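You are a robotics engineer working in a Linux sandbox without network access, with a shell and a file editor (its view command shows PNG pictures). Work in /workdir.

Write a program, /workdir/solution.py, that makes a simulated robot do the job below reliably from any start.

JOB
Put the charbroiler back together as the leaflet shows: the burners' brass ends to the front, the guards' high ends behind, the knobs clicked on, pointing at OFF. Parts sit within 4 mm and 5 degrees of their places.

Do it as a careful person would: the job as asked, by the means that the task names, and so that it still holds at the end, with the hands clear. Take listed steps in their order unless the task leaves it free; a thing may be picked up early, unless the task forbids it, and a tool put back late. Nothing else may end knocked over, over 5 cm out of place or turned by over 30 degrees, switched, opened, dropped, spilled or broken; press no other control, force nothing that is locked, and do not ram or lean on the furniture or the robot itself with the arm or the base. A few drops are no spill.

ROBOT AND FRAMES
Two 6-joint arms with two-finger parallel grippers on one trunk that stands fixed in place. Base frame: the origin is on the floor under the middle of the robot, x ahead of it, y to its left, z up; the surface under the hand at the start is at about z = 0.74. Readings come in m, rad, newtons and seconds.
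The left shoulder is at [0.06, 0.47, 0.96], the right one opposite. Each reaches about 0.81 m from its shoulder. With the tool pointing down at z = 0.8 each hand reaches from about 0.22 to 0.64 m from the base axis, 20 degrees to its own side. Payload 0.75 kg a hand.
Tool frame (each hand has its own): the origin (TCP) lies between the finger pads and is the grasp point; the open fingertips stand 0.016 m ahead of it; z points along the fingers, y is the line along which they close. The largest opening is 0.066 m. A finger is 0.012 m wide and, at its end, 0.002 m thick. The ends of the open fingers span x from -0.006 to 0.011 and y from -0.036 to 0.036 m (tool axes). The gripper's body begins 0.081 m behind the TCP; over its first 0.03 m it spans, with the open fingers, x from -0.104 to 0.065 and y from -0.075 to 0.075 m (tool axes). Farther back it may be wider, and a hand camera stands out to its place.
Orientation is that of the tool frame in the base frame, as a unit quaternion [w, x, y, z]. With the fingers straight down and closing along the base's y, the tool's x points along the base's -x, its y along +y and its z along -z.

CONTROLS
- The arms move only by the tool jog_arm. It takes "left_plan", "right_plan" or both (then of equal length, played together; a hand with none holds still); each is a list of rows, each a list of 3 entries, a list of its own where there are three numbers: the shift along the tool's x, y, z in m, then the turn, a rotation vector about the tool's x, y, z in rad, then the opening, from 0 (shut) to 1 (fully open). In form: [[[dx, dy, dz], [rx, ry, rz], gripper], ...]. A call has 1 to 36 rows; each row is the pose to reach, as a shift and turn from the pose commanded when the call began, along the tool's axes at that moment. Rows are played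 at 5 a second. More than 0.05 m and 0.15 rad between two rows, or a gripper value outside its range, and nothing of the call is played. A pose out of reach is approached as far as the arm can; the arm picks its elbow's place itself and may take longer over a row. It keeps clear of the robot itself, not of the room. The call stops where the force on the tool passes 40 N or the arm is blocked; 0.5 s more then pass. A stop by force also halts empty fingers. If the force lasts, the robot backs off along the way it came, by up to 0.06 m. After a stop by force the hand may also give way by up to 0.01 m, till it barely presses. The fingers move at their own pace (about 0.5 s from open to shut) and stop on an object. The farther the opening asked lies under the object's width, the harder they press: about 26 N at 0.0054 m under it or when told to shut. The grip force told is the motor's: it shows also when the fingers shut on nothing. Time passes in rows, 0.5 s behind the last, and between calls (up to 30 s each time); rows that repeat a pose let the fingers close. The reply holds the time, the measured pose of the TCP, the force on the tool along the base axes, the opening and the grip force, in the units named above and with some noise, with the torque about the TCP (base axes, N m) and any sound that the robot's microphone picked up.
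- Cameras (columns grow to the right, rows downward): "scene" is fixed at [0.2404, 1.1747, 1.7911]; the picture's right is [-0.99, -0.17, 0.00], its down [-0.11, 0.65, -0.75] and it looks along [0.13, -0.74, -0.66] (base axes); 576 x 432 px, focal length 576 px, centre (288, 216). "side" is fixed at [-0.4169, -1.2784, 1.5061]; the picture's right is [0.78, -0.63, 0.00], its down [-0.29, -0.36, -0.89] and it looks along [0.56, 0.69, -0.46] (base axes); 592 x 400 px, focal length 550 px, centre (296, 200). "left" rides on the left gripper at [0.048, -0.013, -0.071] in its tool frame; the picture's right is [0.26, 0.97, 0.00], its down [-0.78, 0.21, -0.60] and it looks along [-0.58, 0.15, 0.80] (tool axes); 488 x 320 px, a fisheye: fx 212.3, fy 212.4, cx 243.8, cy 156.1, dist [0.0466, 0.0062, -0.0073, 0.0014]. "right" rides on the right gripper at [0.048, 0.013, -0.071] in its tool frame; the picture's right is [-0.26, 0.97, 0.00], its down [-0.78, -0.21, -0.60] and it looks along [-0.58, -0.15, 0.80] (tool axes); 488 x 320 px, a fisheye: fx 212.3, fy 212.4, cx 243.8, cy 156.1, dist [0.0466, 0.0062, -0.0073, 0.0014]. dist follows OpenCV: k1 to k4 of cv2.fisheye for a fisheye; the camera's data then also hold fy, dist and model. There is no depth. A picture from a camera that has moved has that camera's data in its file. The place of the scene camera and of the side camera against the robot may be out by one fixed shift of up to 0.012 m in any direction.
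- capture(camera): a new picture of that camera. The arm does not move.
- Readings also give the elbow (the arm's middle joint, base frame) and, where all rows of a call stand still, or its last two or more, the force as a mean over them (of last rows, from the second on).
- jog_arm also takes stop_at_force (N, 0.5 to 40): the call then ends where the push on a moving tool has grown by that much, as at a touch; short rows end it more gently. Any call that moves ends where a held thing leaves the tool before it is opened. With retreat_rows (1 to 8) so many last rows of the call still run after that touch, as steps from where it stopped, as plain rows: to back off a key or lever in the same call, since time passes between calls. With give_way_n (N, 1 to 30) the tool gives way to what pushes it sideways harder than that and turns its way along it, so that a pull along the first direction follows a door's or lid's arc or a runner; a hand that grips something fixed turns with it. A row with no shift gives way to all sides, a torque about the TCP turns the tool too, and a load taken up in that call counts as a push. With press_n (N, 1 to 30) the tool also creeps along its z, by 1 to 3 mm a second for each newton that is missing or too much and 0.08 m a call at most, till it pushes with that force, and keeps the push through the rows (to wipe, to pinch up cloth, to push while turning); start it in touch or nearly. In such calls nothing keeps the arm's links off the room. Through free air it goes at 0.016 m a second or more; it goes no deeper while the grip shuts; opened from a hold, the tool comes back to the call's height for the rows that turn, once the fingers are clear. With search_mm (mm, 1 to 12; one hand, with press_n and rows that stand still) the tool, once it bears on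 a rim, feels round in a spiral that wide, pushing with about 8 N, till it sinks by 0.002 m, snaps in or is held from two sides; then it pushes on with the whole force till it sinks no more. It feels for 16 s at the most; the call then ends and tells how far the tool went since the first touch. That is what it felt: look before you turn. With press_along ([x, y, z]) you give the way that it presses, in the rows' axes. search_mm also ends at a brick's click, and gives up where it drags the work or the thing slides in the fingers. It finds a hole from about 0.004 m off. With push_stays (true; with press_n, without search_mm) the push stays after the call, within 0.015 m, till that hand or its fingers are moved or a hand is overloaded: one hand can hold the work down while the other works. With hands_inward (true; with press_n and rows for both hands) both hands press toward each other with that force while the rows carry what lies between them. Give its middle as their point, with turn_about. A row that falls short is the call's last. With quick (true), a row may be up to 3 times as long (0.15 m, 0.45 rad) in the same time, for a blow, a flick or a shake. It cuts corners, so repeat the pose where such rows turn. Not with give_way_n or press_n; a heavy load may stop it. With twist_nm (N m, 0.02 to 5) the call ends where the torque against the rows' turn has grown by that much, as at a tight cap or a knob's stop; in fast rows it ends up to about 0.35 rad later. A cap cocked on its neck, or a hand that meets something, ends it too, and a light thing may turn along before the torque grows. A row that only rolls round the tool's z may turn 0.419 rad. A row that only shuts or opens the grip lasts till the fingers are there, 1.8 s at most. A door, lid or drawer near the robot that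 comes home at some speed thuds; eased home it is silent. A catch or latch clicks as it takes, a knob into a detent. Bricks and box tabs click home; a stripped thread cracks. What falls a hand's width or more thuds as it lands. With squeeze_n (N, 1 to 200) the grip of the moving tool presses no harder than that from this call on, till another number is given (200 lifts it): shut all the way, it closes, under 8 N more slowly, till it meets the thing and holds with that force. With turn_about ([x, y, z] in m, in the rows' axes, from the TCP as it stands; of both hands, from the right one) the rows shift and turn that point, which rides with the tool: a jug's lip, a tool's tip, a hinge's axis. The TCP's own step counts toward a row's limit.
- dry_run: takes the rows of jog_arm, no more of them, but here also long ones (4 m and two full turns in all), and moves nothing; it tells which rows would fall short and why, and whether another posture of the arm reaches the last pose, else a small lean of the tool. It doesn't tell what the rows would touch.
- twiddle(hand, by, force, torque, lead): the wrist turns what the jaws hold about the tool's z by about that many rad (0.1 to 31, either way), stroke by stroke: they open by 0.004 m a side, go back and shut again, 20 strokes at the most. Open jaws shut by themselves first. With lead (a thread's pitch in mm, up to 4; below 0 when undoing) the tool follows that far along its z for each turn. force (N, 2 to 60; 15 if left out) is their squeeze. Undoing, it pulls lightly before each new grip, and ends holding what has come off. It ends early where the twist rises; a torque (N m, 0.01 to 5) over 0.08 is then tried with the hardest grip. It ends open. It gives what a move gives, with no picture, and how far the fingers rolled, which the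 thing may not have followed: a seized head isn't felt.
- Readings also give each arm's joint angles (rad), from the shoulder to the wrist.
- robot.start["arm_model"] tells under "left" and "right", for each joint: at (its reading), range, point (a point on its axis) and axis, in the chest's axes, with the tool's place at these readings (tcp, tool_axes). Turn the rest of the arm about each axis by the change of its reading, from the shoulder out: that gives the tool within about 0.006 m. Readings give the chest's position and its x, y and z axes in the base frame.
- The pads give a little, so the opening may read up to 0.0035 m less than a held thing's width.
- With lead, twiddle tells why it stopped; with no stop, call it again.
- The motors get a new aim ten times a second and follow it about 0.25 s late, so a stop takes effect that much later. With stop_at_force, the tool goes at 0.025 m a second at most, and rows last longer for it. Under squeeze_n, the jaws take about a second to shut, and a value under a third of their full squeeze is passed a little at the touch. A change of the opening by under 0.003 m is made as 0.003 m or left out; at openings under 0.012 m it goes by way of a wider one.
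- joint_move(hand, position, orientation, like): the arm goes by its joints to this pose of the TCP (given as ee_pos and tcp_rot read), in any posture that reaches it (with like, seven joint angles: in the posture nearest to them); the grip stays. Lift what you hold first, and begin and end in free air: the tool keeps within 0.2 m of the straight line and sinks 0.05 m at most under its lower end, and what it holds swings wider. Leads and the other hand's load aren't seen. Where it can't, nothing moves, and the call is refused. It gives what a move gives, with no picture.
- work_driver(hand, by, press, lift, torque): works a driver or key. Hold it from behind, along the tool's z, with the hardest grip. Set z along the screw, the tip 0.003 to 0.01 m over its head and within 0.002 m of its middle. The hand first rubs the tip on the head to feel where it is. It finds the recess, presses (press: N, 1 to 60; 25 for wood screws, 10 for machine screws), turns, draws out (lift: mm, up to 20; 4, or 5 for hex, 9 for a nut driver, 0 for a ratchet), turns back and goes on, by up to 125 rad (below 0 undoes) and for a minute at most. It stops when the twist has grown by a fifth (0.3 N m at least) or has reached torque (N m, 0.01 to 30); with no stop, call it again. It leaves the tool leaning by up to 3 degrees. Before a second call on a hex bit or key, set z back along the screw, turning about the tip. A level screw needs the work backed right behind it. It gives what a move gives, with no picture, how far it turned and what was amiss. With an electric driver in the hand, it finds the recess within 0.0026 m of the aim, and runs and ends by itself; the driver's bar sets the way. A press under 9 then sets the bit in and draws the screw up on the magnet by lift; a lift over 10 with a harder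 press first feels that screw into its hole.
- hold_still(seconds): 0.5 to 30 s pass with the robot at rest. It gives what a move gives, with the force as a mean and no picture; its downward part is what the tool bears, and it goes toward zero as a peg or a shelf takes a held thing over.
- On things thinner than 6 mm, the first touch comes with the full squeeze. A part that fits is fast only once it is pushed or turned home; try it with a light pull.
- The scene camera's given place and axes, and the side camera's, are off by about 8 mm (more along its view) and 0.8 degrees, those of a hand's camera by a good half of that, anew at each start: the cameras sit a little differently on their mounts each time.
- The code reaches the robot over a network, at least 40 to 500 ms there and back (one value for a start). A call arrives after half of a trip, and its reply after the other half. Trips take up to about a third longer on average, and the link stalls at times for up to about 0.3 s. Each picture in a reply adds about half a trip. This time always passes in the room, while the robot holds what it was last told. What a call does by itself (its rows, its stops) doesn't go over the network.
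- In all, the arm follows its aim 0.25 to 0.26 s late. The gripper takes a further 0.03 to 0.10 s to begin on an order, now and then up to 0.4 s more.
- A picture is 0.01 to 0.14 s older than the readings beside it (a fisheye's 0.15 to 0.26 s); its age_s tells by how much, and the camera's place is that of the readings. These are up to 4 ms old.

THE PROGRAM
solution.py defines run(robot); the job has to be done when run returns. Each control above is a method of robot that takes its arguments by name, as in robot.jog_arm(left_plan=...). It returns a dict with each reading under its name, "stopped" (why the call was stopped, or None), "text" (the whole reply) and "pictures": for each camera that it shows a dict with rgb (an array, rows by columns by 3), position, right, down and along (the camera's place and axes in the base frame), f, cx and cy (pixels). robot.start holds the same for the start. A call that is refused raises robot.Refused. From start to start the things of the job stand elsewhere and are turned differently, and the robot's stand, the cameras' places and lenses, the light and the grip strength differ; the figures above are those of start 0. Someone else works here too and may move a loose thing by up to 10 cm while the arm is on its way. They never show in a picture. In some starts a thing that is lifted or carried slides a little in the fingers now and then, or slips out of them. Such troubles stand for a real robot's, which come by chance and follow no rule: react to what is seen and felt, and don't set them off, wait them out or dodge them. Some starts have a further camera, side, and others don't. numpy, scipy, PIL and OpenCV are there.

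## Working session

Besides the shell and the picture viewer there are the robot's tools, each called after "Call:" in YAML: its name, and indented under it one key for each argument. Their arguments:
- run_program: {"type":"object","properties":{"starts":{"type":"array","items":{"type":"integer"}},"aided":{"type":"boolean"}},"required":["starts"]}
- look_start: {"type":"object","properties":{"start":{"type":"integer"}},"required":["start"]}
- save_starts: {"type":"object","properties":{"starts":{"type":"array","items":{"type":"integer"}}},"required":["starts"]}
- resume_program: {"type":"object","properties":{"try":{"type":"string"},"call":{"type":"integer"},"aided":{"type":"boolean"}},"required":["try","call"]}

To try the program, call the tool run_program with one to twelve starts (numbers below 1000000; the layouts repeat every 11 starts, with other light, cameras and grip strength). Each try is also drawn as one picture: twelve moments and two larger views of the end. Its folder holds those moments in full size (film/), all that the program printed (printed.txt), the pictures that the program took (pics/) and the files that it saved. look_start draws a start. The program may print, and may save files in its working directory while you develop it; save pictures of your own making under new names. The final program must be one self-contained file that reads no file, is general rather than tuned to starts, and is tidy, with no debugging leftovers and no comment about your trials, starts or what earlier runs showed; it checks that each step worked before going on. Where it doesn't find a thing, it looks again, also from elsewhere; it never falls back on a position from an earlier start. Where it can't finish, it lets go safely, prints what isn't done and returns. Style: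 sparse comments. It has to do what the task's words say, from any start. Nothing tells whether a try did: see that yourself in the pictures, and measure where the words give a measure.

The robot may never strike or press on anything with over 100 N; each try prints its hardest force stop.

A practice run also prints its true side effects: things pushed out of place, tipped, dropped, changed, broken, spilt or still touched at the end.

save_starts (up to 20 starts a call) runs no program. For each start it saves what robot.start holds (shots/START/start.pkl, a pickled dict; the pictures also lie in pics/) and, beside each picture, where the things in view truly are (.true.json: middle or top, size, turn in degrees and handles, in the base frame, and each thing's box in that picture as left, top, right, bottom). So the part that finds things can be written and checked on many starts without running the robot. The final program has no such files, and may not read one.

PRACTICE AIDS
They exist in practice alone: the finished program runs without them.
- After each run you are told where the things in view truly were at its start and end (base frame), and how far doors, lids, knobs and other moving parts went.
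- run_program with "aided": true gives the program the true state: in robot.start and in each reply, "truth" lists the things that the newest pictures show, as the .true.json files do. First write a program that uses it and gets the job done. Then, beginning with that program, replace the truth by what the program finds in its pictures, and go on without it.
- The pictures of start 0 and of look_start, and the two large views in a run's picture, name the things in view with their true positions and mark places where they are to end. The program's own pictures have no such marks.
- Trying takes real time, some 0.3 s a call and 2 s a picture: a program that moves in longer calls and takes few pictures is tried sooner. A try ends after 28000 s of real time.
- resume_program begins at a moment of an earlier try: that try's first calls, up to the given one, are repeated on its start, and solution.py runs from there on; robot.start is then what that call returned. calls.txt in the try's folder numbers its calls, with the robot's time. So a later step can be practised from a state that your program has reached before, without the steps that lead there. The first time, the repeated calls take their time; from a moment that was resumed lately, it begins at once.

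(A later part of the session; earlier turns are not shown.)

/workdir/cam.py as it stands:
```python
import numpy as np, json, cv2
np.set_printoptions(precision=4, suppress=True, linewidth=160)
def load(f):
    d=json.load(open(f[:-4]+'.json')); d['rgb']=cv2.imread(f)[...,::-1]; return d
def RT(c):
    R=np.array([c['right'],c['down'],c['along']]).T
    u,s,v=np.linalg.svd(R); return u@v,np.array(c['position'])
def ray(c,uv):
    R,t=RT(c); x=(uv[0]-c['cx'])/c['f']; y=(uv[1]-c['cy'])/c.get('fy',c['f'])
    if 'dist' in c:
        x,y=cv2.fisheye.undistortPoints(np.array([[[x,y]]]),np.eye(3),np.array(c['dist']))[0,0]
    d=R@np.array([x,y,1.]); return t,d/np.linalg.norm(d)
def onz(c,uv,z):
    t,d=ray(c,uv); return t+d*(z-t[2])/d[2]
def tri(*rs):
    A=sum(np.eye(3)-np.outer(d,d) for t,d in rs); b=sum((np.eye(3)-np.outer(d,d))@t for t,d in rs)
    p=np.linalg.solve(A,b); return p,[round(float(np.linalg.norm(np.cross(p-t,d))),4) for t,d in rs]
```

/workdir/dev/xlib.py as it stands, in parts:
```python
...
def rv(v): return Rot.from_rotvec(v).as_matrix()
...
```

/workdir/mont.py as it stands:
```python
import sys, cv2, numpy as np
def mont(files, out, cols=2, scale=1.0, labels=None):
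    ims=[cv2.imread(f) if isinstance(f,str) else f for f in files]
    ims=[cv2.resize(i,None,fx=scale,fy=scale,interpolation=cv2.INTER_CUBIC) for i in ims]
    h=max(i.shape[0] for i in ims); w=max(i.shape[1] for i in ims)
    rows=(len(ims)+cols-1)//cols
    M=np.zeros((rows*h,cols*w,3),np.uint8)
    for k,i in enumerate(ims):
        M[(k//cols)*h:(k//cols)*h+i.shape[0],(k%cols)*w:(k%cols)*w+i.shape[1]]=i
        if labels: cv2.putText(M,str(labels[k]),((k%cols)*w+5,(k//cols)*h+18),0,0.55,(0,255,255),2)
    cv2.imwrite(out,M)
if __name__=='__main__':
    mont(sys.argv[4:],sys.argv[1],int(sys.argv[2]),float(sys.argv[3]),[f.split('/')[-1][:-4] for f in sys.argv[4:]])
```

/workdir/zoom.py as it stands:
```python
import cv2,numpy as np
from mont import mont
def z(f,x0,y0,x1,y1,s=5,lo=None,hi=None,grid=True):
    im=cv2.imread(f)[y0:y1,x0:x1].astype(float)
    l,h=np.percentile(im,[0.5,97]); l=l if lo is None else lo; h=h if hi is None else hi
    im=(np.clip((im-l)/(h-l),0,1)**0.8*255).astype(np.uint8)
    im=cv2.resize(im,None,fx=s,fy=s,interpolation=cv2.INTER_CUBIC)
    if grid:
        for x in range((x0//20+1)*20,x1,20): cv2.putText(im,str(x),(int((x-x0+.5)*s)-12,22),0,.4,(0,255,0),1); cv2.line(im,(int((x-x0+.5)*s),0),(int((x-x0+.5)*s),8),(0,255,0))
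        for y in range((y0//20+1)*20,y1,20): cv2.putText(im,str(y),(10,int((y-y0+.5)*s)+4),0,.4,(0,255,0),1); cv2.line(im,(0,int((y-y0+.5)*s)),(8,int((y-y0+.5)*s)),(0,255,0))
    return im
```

View /workdir/view/a.png

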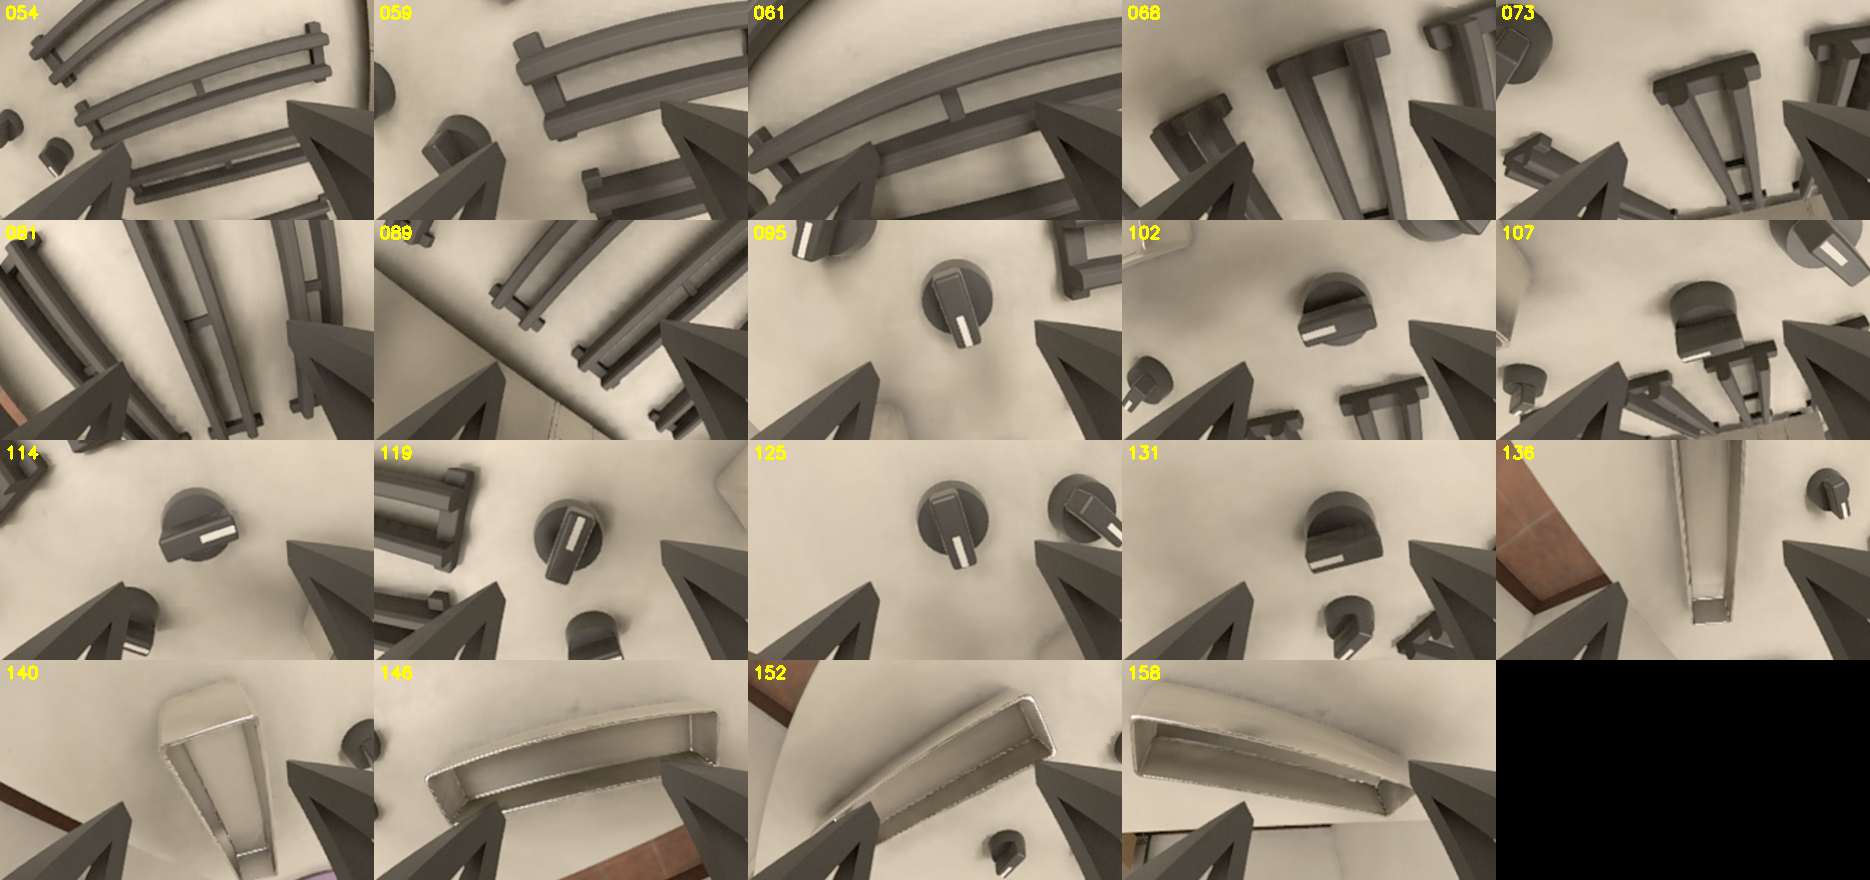

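View /workdir/view/b.png

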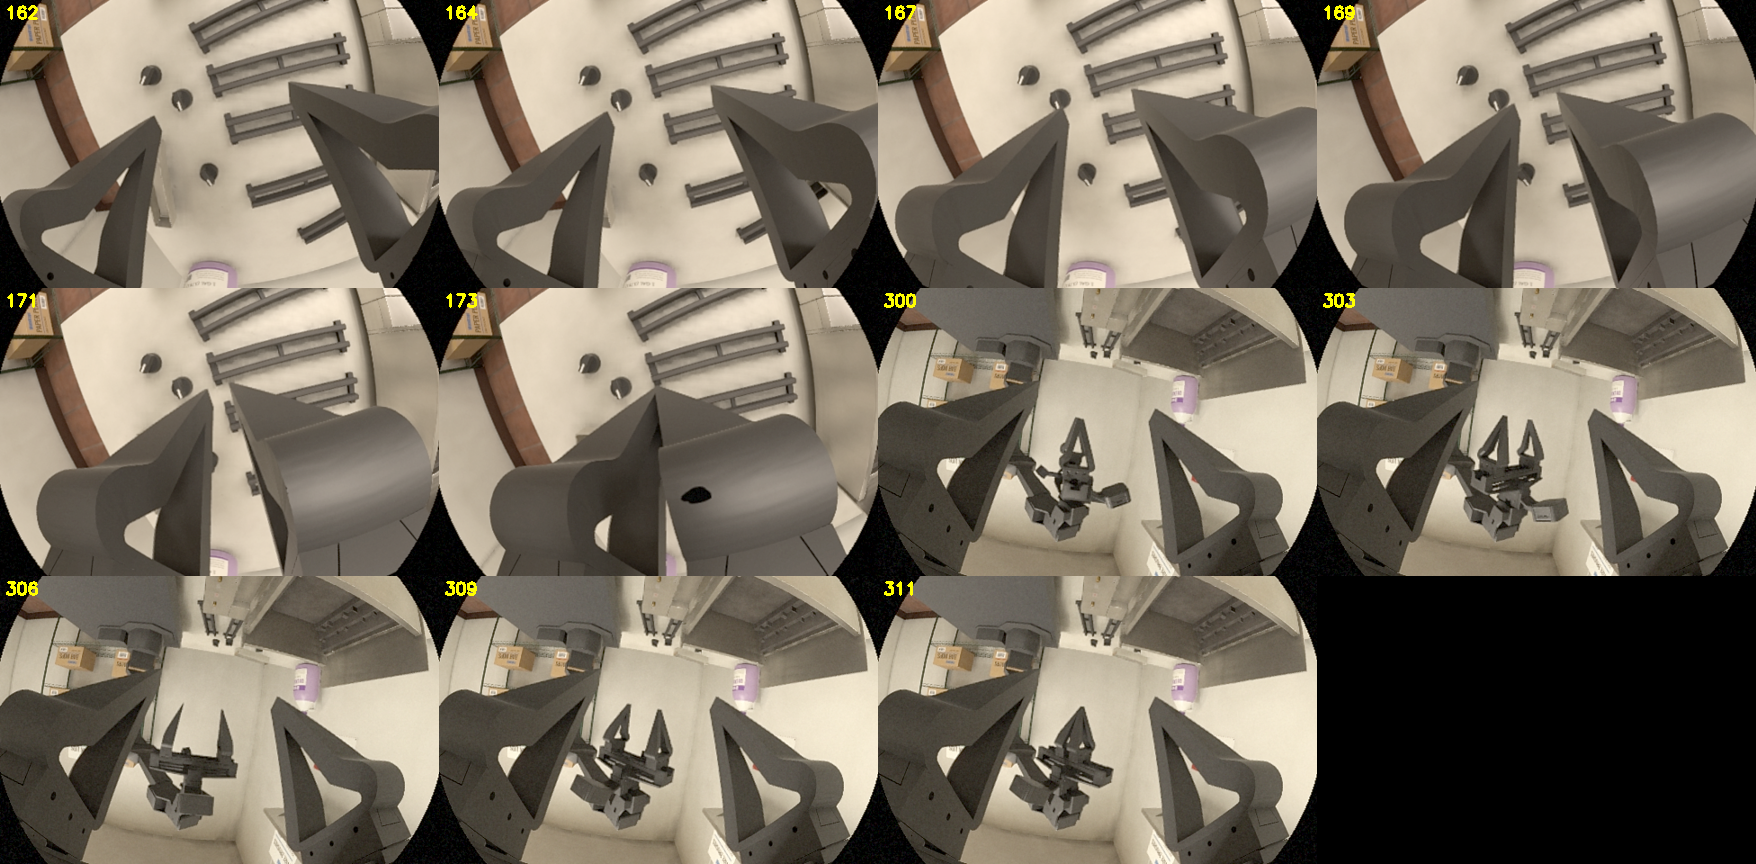

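View /workdir/view/c.png

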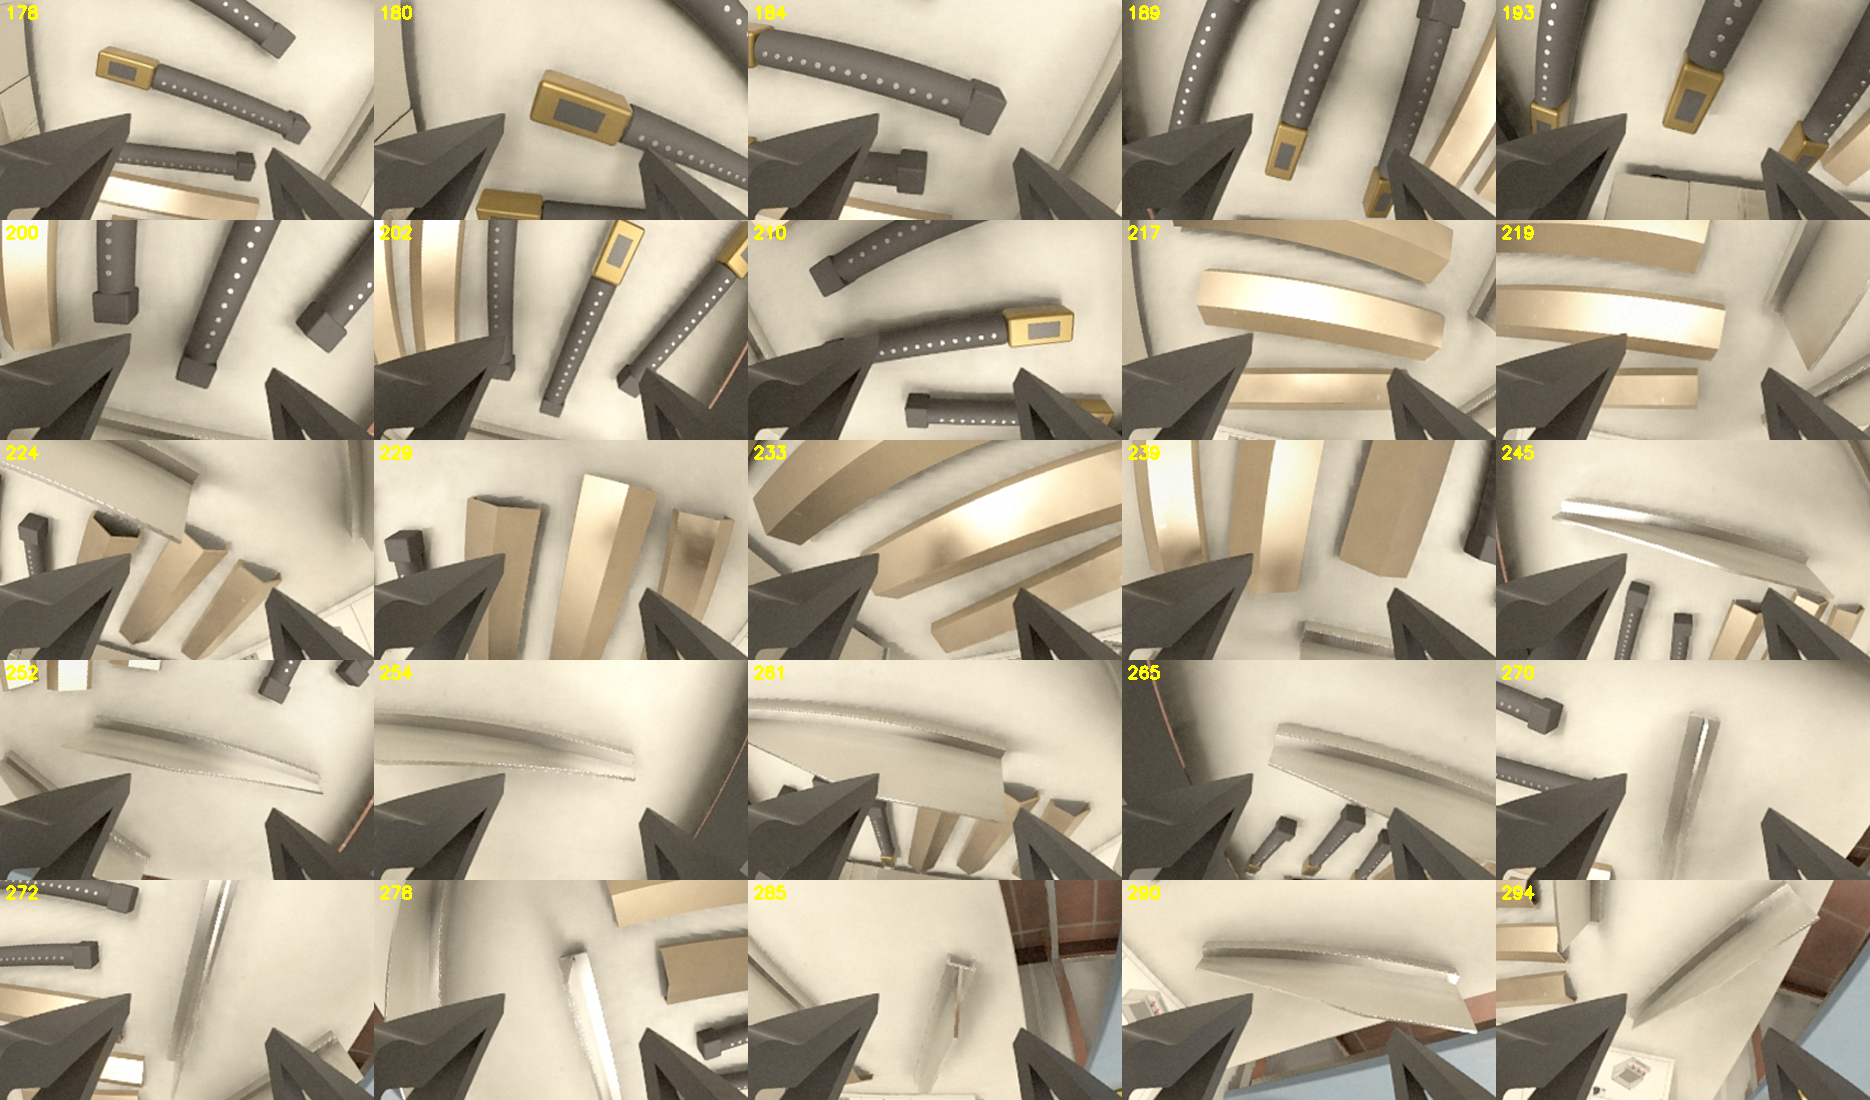

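```bash
cd /workdir
python3 - <<'E'
from zoom import *
R='runs/005_start0/pics/%03d_right.png'; L='runs/005_start0/pics/%03d_left.png'
mont([z(R%59,170,20,280,140,5,10,110),z(R%73,190,30,300,150,5,10,110),z(R%95,200,20,310,140,5,10,110),z(R%131,190,25,300,145,5,10,110),z(L%224,180,60,290,180,5),z(L%285,200,55,310,175,5)],'view/a.png',3)
mont([z(L%278,180,50,290,170,5),z(L%265,170,40,280,160,5),z(L%290,300,60,410,180,5),z(L%180,190,40,300,160,5),z(L%200,200,60,310,180,5,10,150),z(R%140,190,5,300,125,5)],'view/b.png',3)
E
```

```text
(no output)
```

View /workdir/view/a.png

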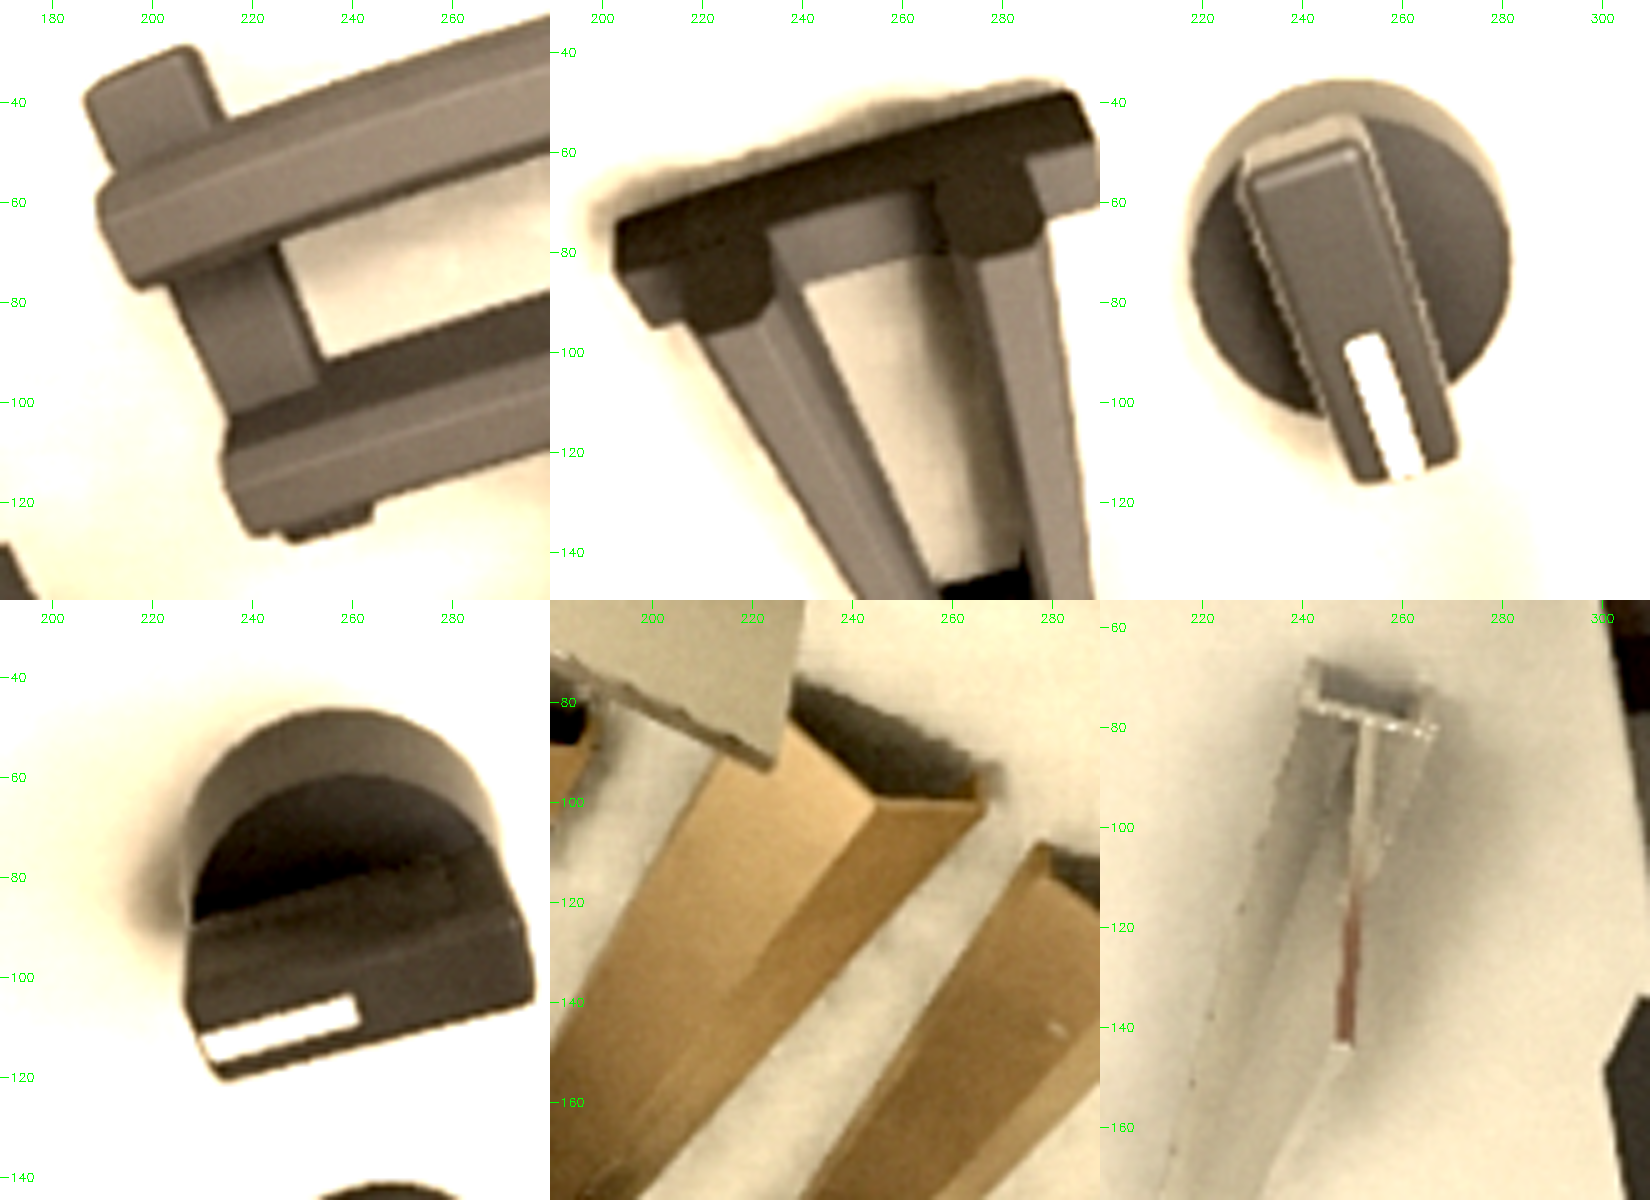

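View /workdir/view/b.png

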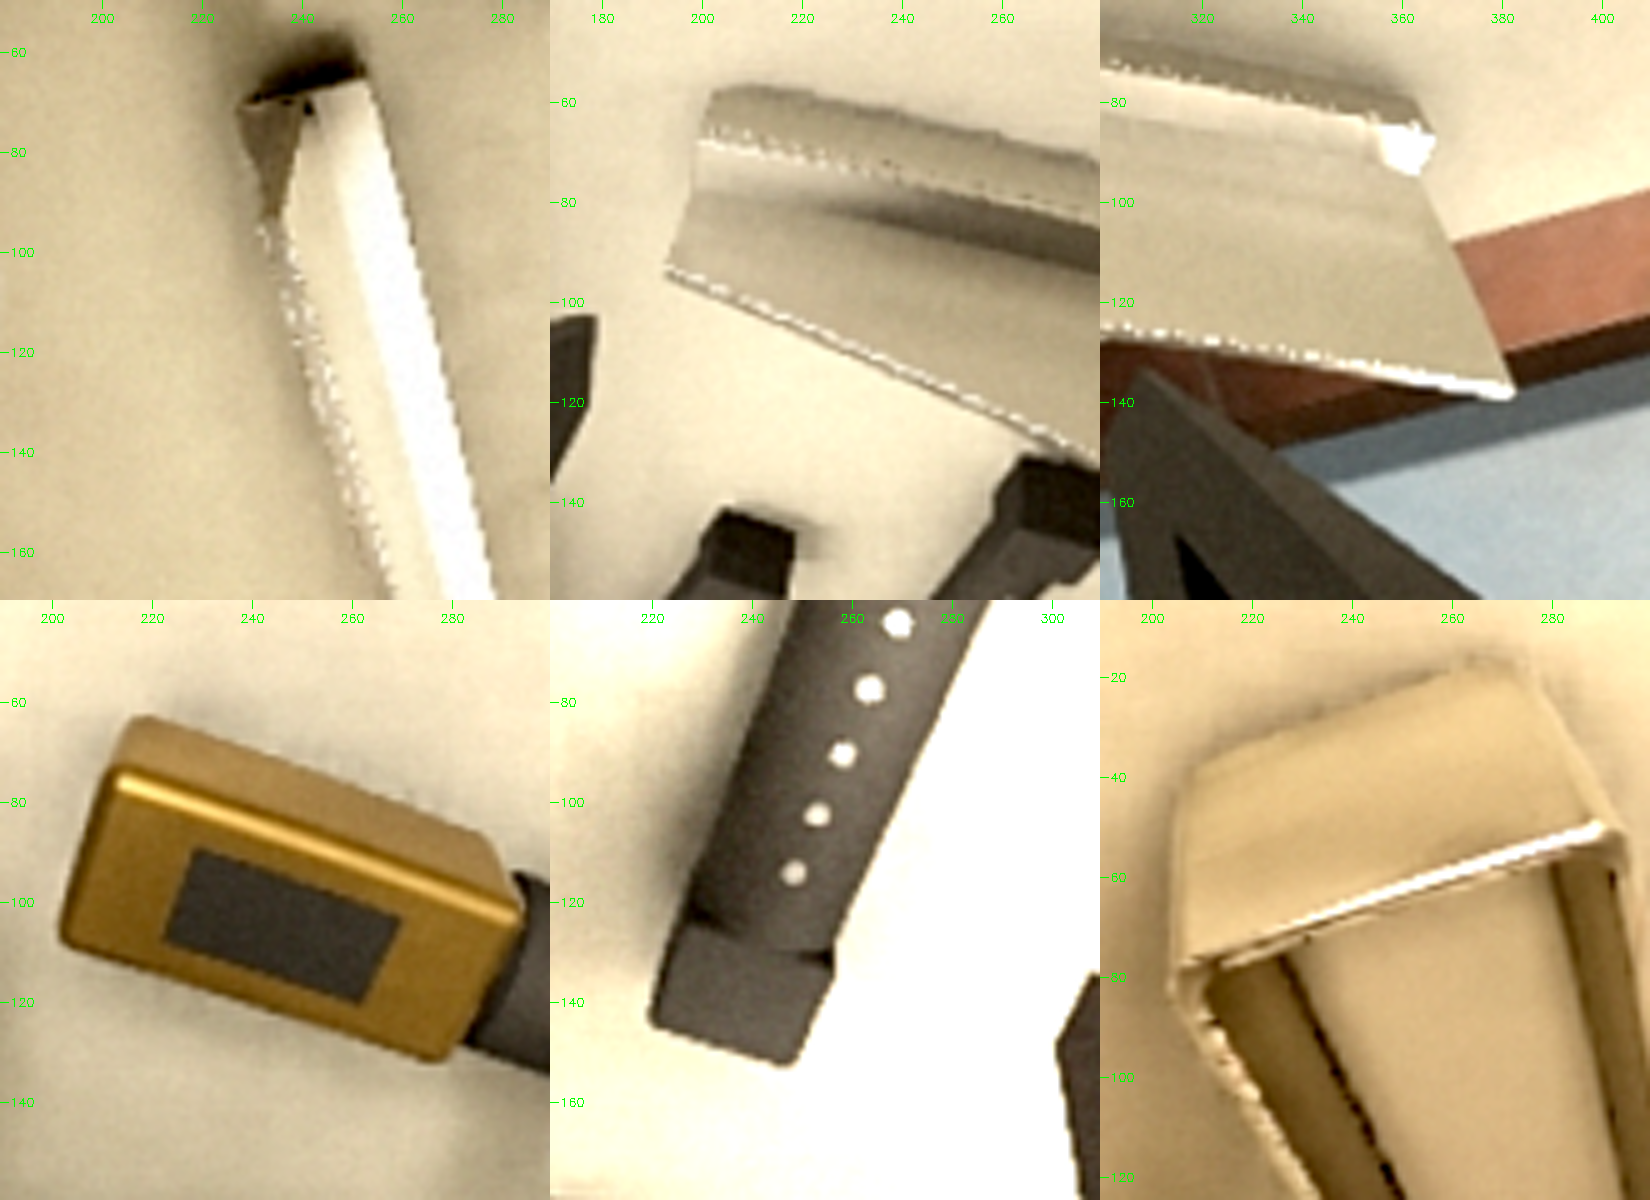

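```bash
cd /workdir; python3 - <<'E'
from zoom import *
R='runs/005_start0/pics/%03d_right.png'; L='runs/005_start0/pics/%03d_left.png'
mont([z(R%162,0,70,488,320,3,0,110),z(R%169,0,70,488,320,3,0,110)],'view/a.png',1)
mont([z(L%300,165,130,290,290,4,0,130),z(L%306,165,130,290,290,4,0,130)],'view/b.png',2)
E
```

```text
(no output)
```

View /workdir/view/a.png

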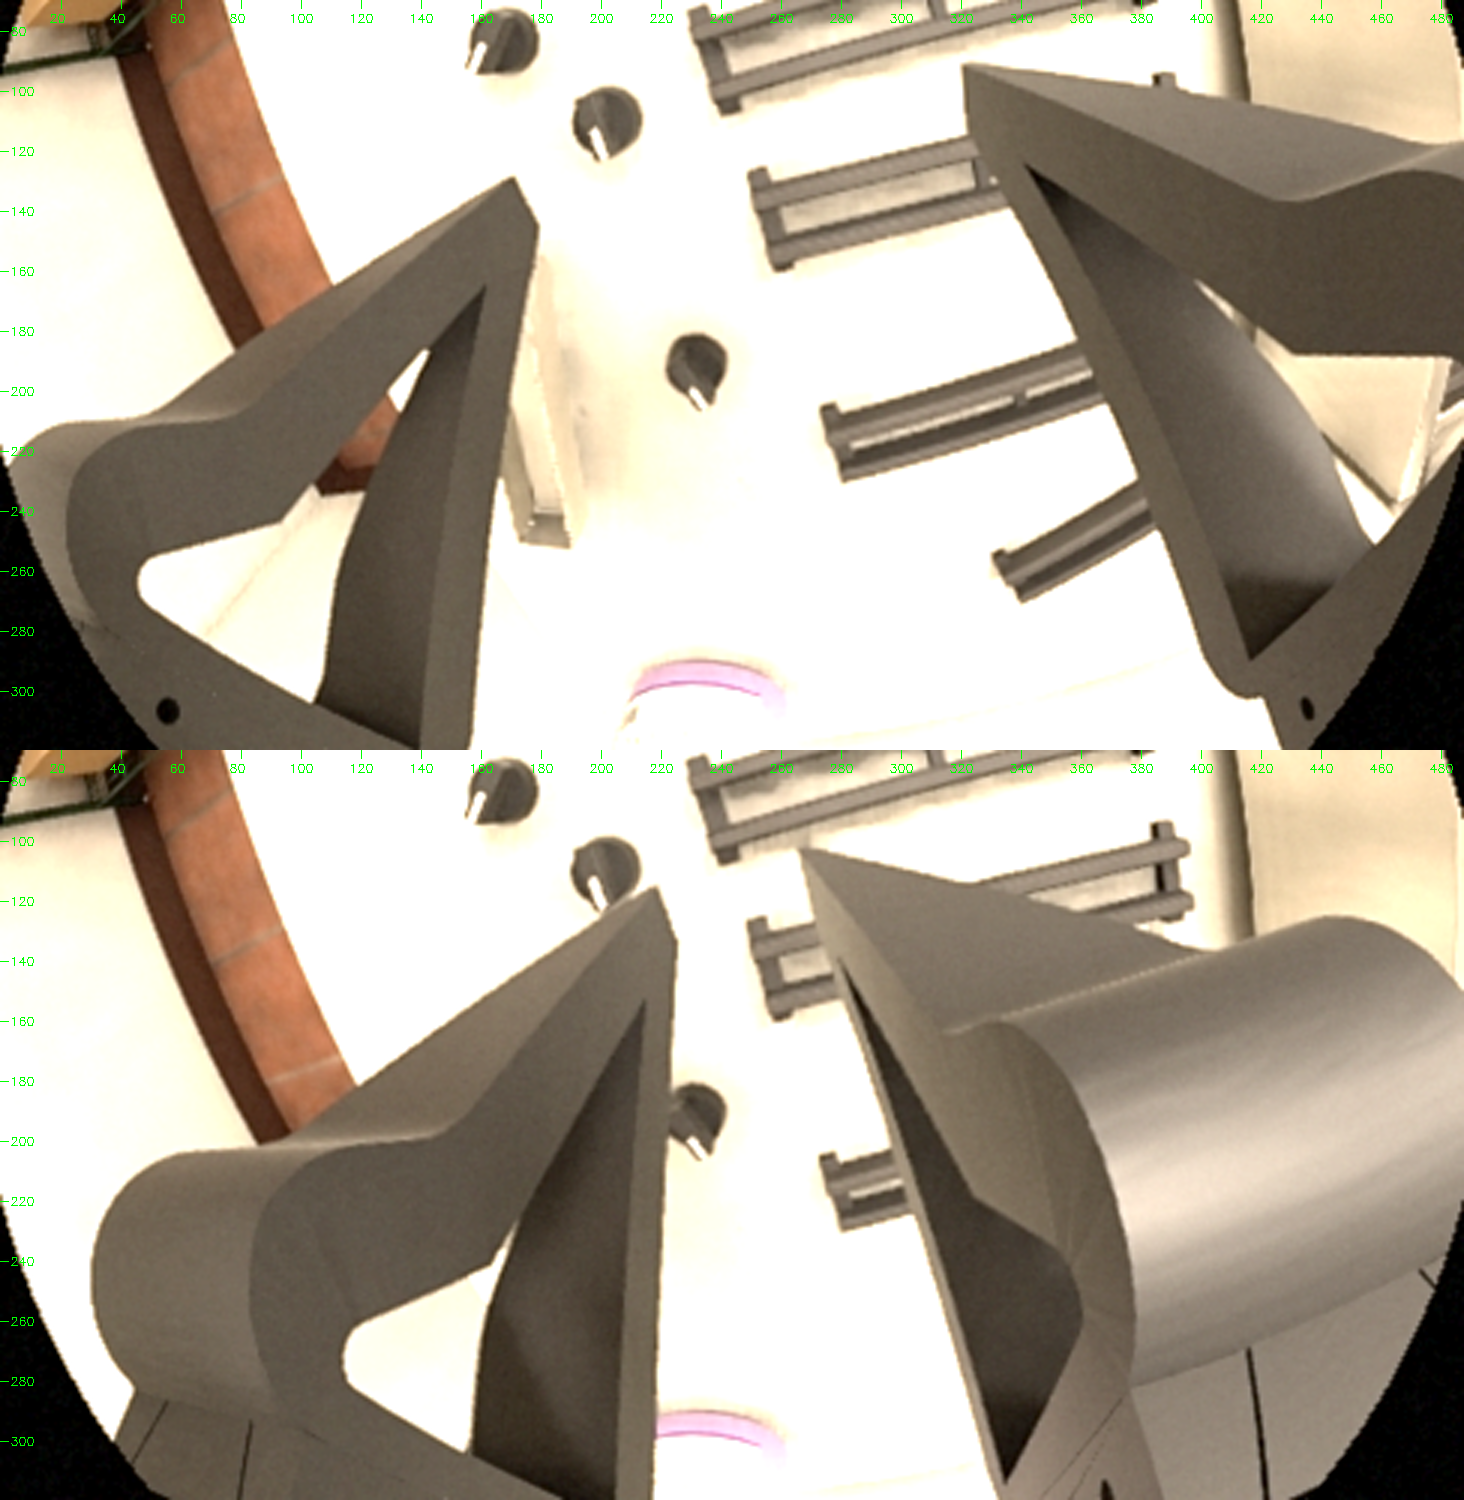

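View /workdir/view/b.png

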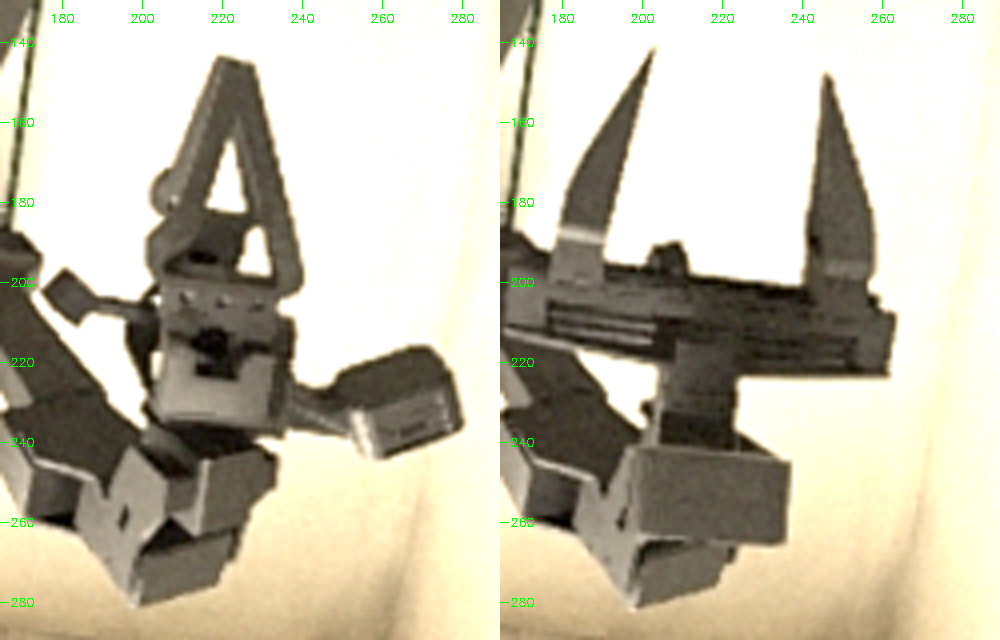

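```bash
cd /workdir
python3 - <<'E'
exec(open('dev/xlib.py').read()); exec(open('dev/xkin.py').read())
from scipy.optimize import least_squares
st,log=pickle.load(open('runs/005_start0/log.pkl','rb'))
print([e[4]['right_gripper_width'] for e in log if e[0]=='go' and e[1]=='right' and e[4]['right_gripper_width']<.066][:8])
c=st['pictures']['right']
def proj(P,c):
    r=np.hypot(P[...,0],P[...,1]); th=np.arctan2(r,P[...,2]); k=c['dist']; t2=th*th
    s=th*(1+t2*(k[0]+t2*(k[1]+t2*(k[2]+t2*k[3]))))/r
    return np.stack([c['f']*s*P[...,0]+c['cx'],c['fy']*s*P[...,1]+c['cy']],-1)
O={(-1,0):{0:(171,129.3),1:(179.7,146),2:(162.3,164.3),3:(94.3,243.7),4:(140,318),5:(80,207.3)},(1,0):{0:(321.3,91),1:(322.3,109.3),2:(341.7,124.3),3:(431.7,187.3),4:(416.3,289.7),5:(426.7,136.7)},
(-1,1):{0:(219,115.7),1:(226,135),2:(215.3,152.3),3:(164.3,241),5:(150,196.7)},(1,1):{0:(267,103),2:(280,139.3),3:(325,219),4:(335,314.3),5:(315,165)}}
mt=np.array([0.048,0.013,-0.071]); mR=Rot.from_matrix(np.array([[-0.2571,0.9664,0.0002],[-0.7755,-0.2062,-0.5967],[-0.5766,-0.1536,0.8025]]).T).as_matrix()
def res(x):
    t=mt+x[:3]; R=rv(x[3:6])@mR; out=[]
    for (s,k),d in O.items():
        for i,uv in d.items():
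            p=x[6+3*i:9+3*i]; P=np.array([p[0],s*((.033,.0099)[k]+p[1]),p[2]]); out.append(proj(R.T@(P-t),c)-uv+.33)
    return np.r_[np.ravel(out),(x[:3]-[-.0045,-.002,.002])/.001,x[3:6]/.004]
x0=np.r_[np.zeros(6),np.ravel([[.006,0,.016],[-.006,0,.016],[0,0,0],[.01,0,-.04],[-.02,0,-.06],[.02,0,-.04]])]
s=least_squares(res,x0,x_scale=.01); print(s.fun.round(1)); print(s.x[:3]*1e3,np.degrees(s.x[3:6])); print(s.x[6:].reshape(-1,3)*1e3)
import cam
t=mt+s.x[:3]; R=rv(s.x[3:6])@mR
def onplane(uv,y):
    cc=dict(c,position=t,right=R[:,0],down=R[:,1],along=R[:,2]); o,d=cam.ray(cc,uv); return (o+d*(y-o[1])/d[1])*1e3
for uv in [(22,243),(30,222),(55,211),(33,277),(157,318),(168,220)]: print(uv,onplane(uv,-.0335))
for uv in [(402,290),(415,302),(370,205)]: print(uv,onplane(uv,.0335))
E
```

```text
[0.05, 0.0328, 0.02, 0.01, 0.0, 0.0]
[-0.1 -0.6 -0.2 -0.9  0.1  0.6 -0.6  0.1  0.2  1.3  0.4  0.2  0.1  0.6  0.7  2.3  0.2  0.4 -0.7  0.7  0.2 -0.8  0.5  0.8 -0.2 -0.4 -0.2 -1.6  0.3  0.2 -0.2
  0.5 -0.2 -0.2  0.   0.4 -0.2 -1.2 -0.  -1.  -0.3 -0.3 -0.3 -0.7 -0.  -0.8 -0.   0.2 -0.   1.3]
[-4.5    -2.8492  2.    ] [ 0.0511 -0.      0.2926]
[[  8.9535   0.4765  12.0587]
 [ -0.3345   0.3518  12.085 ]
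 [  2.4668   2.0894  -5.5622]
 [ 10.6044   6.3497 -47.0007]
 [-16.9196   7.3065 -59.0484]
 [ 19.5161   5.9835 -42.1011]]
(22, 243) [ 28.8422 -33.5    -59.7629]
(30, 222) [ 29.7073 -33.5    -55.6443]
(55, 211) [ 26.67   -33.5    -50.1881]
(33, 277) [ 23.8384 -33.5    -63.6633]
(157, 318) [-16.6155 -33.5    -58.0064]
(168, 220) [ -9.9096 -33.5    -24.0132]
(402, 290) [-10.4886  33.5    -59.1543]
(415, 302) [ -6.1023  33.5    -63.5563]
(370, 205) [ -7.3456  33.5    -34.5183]
```

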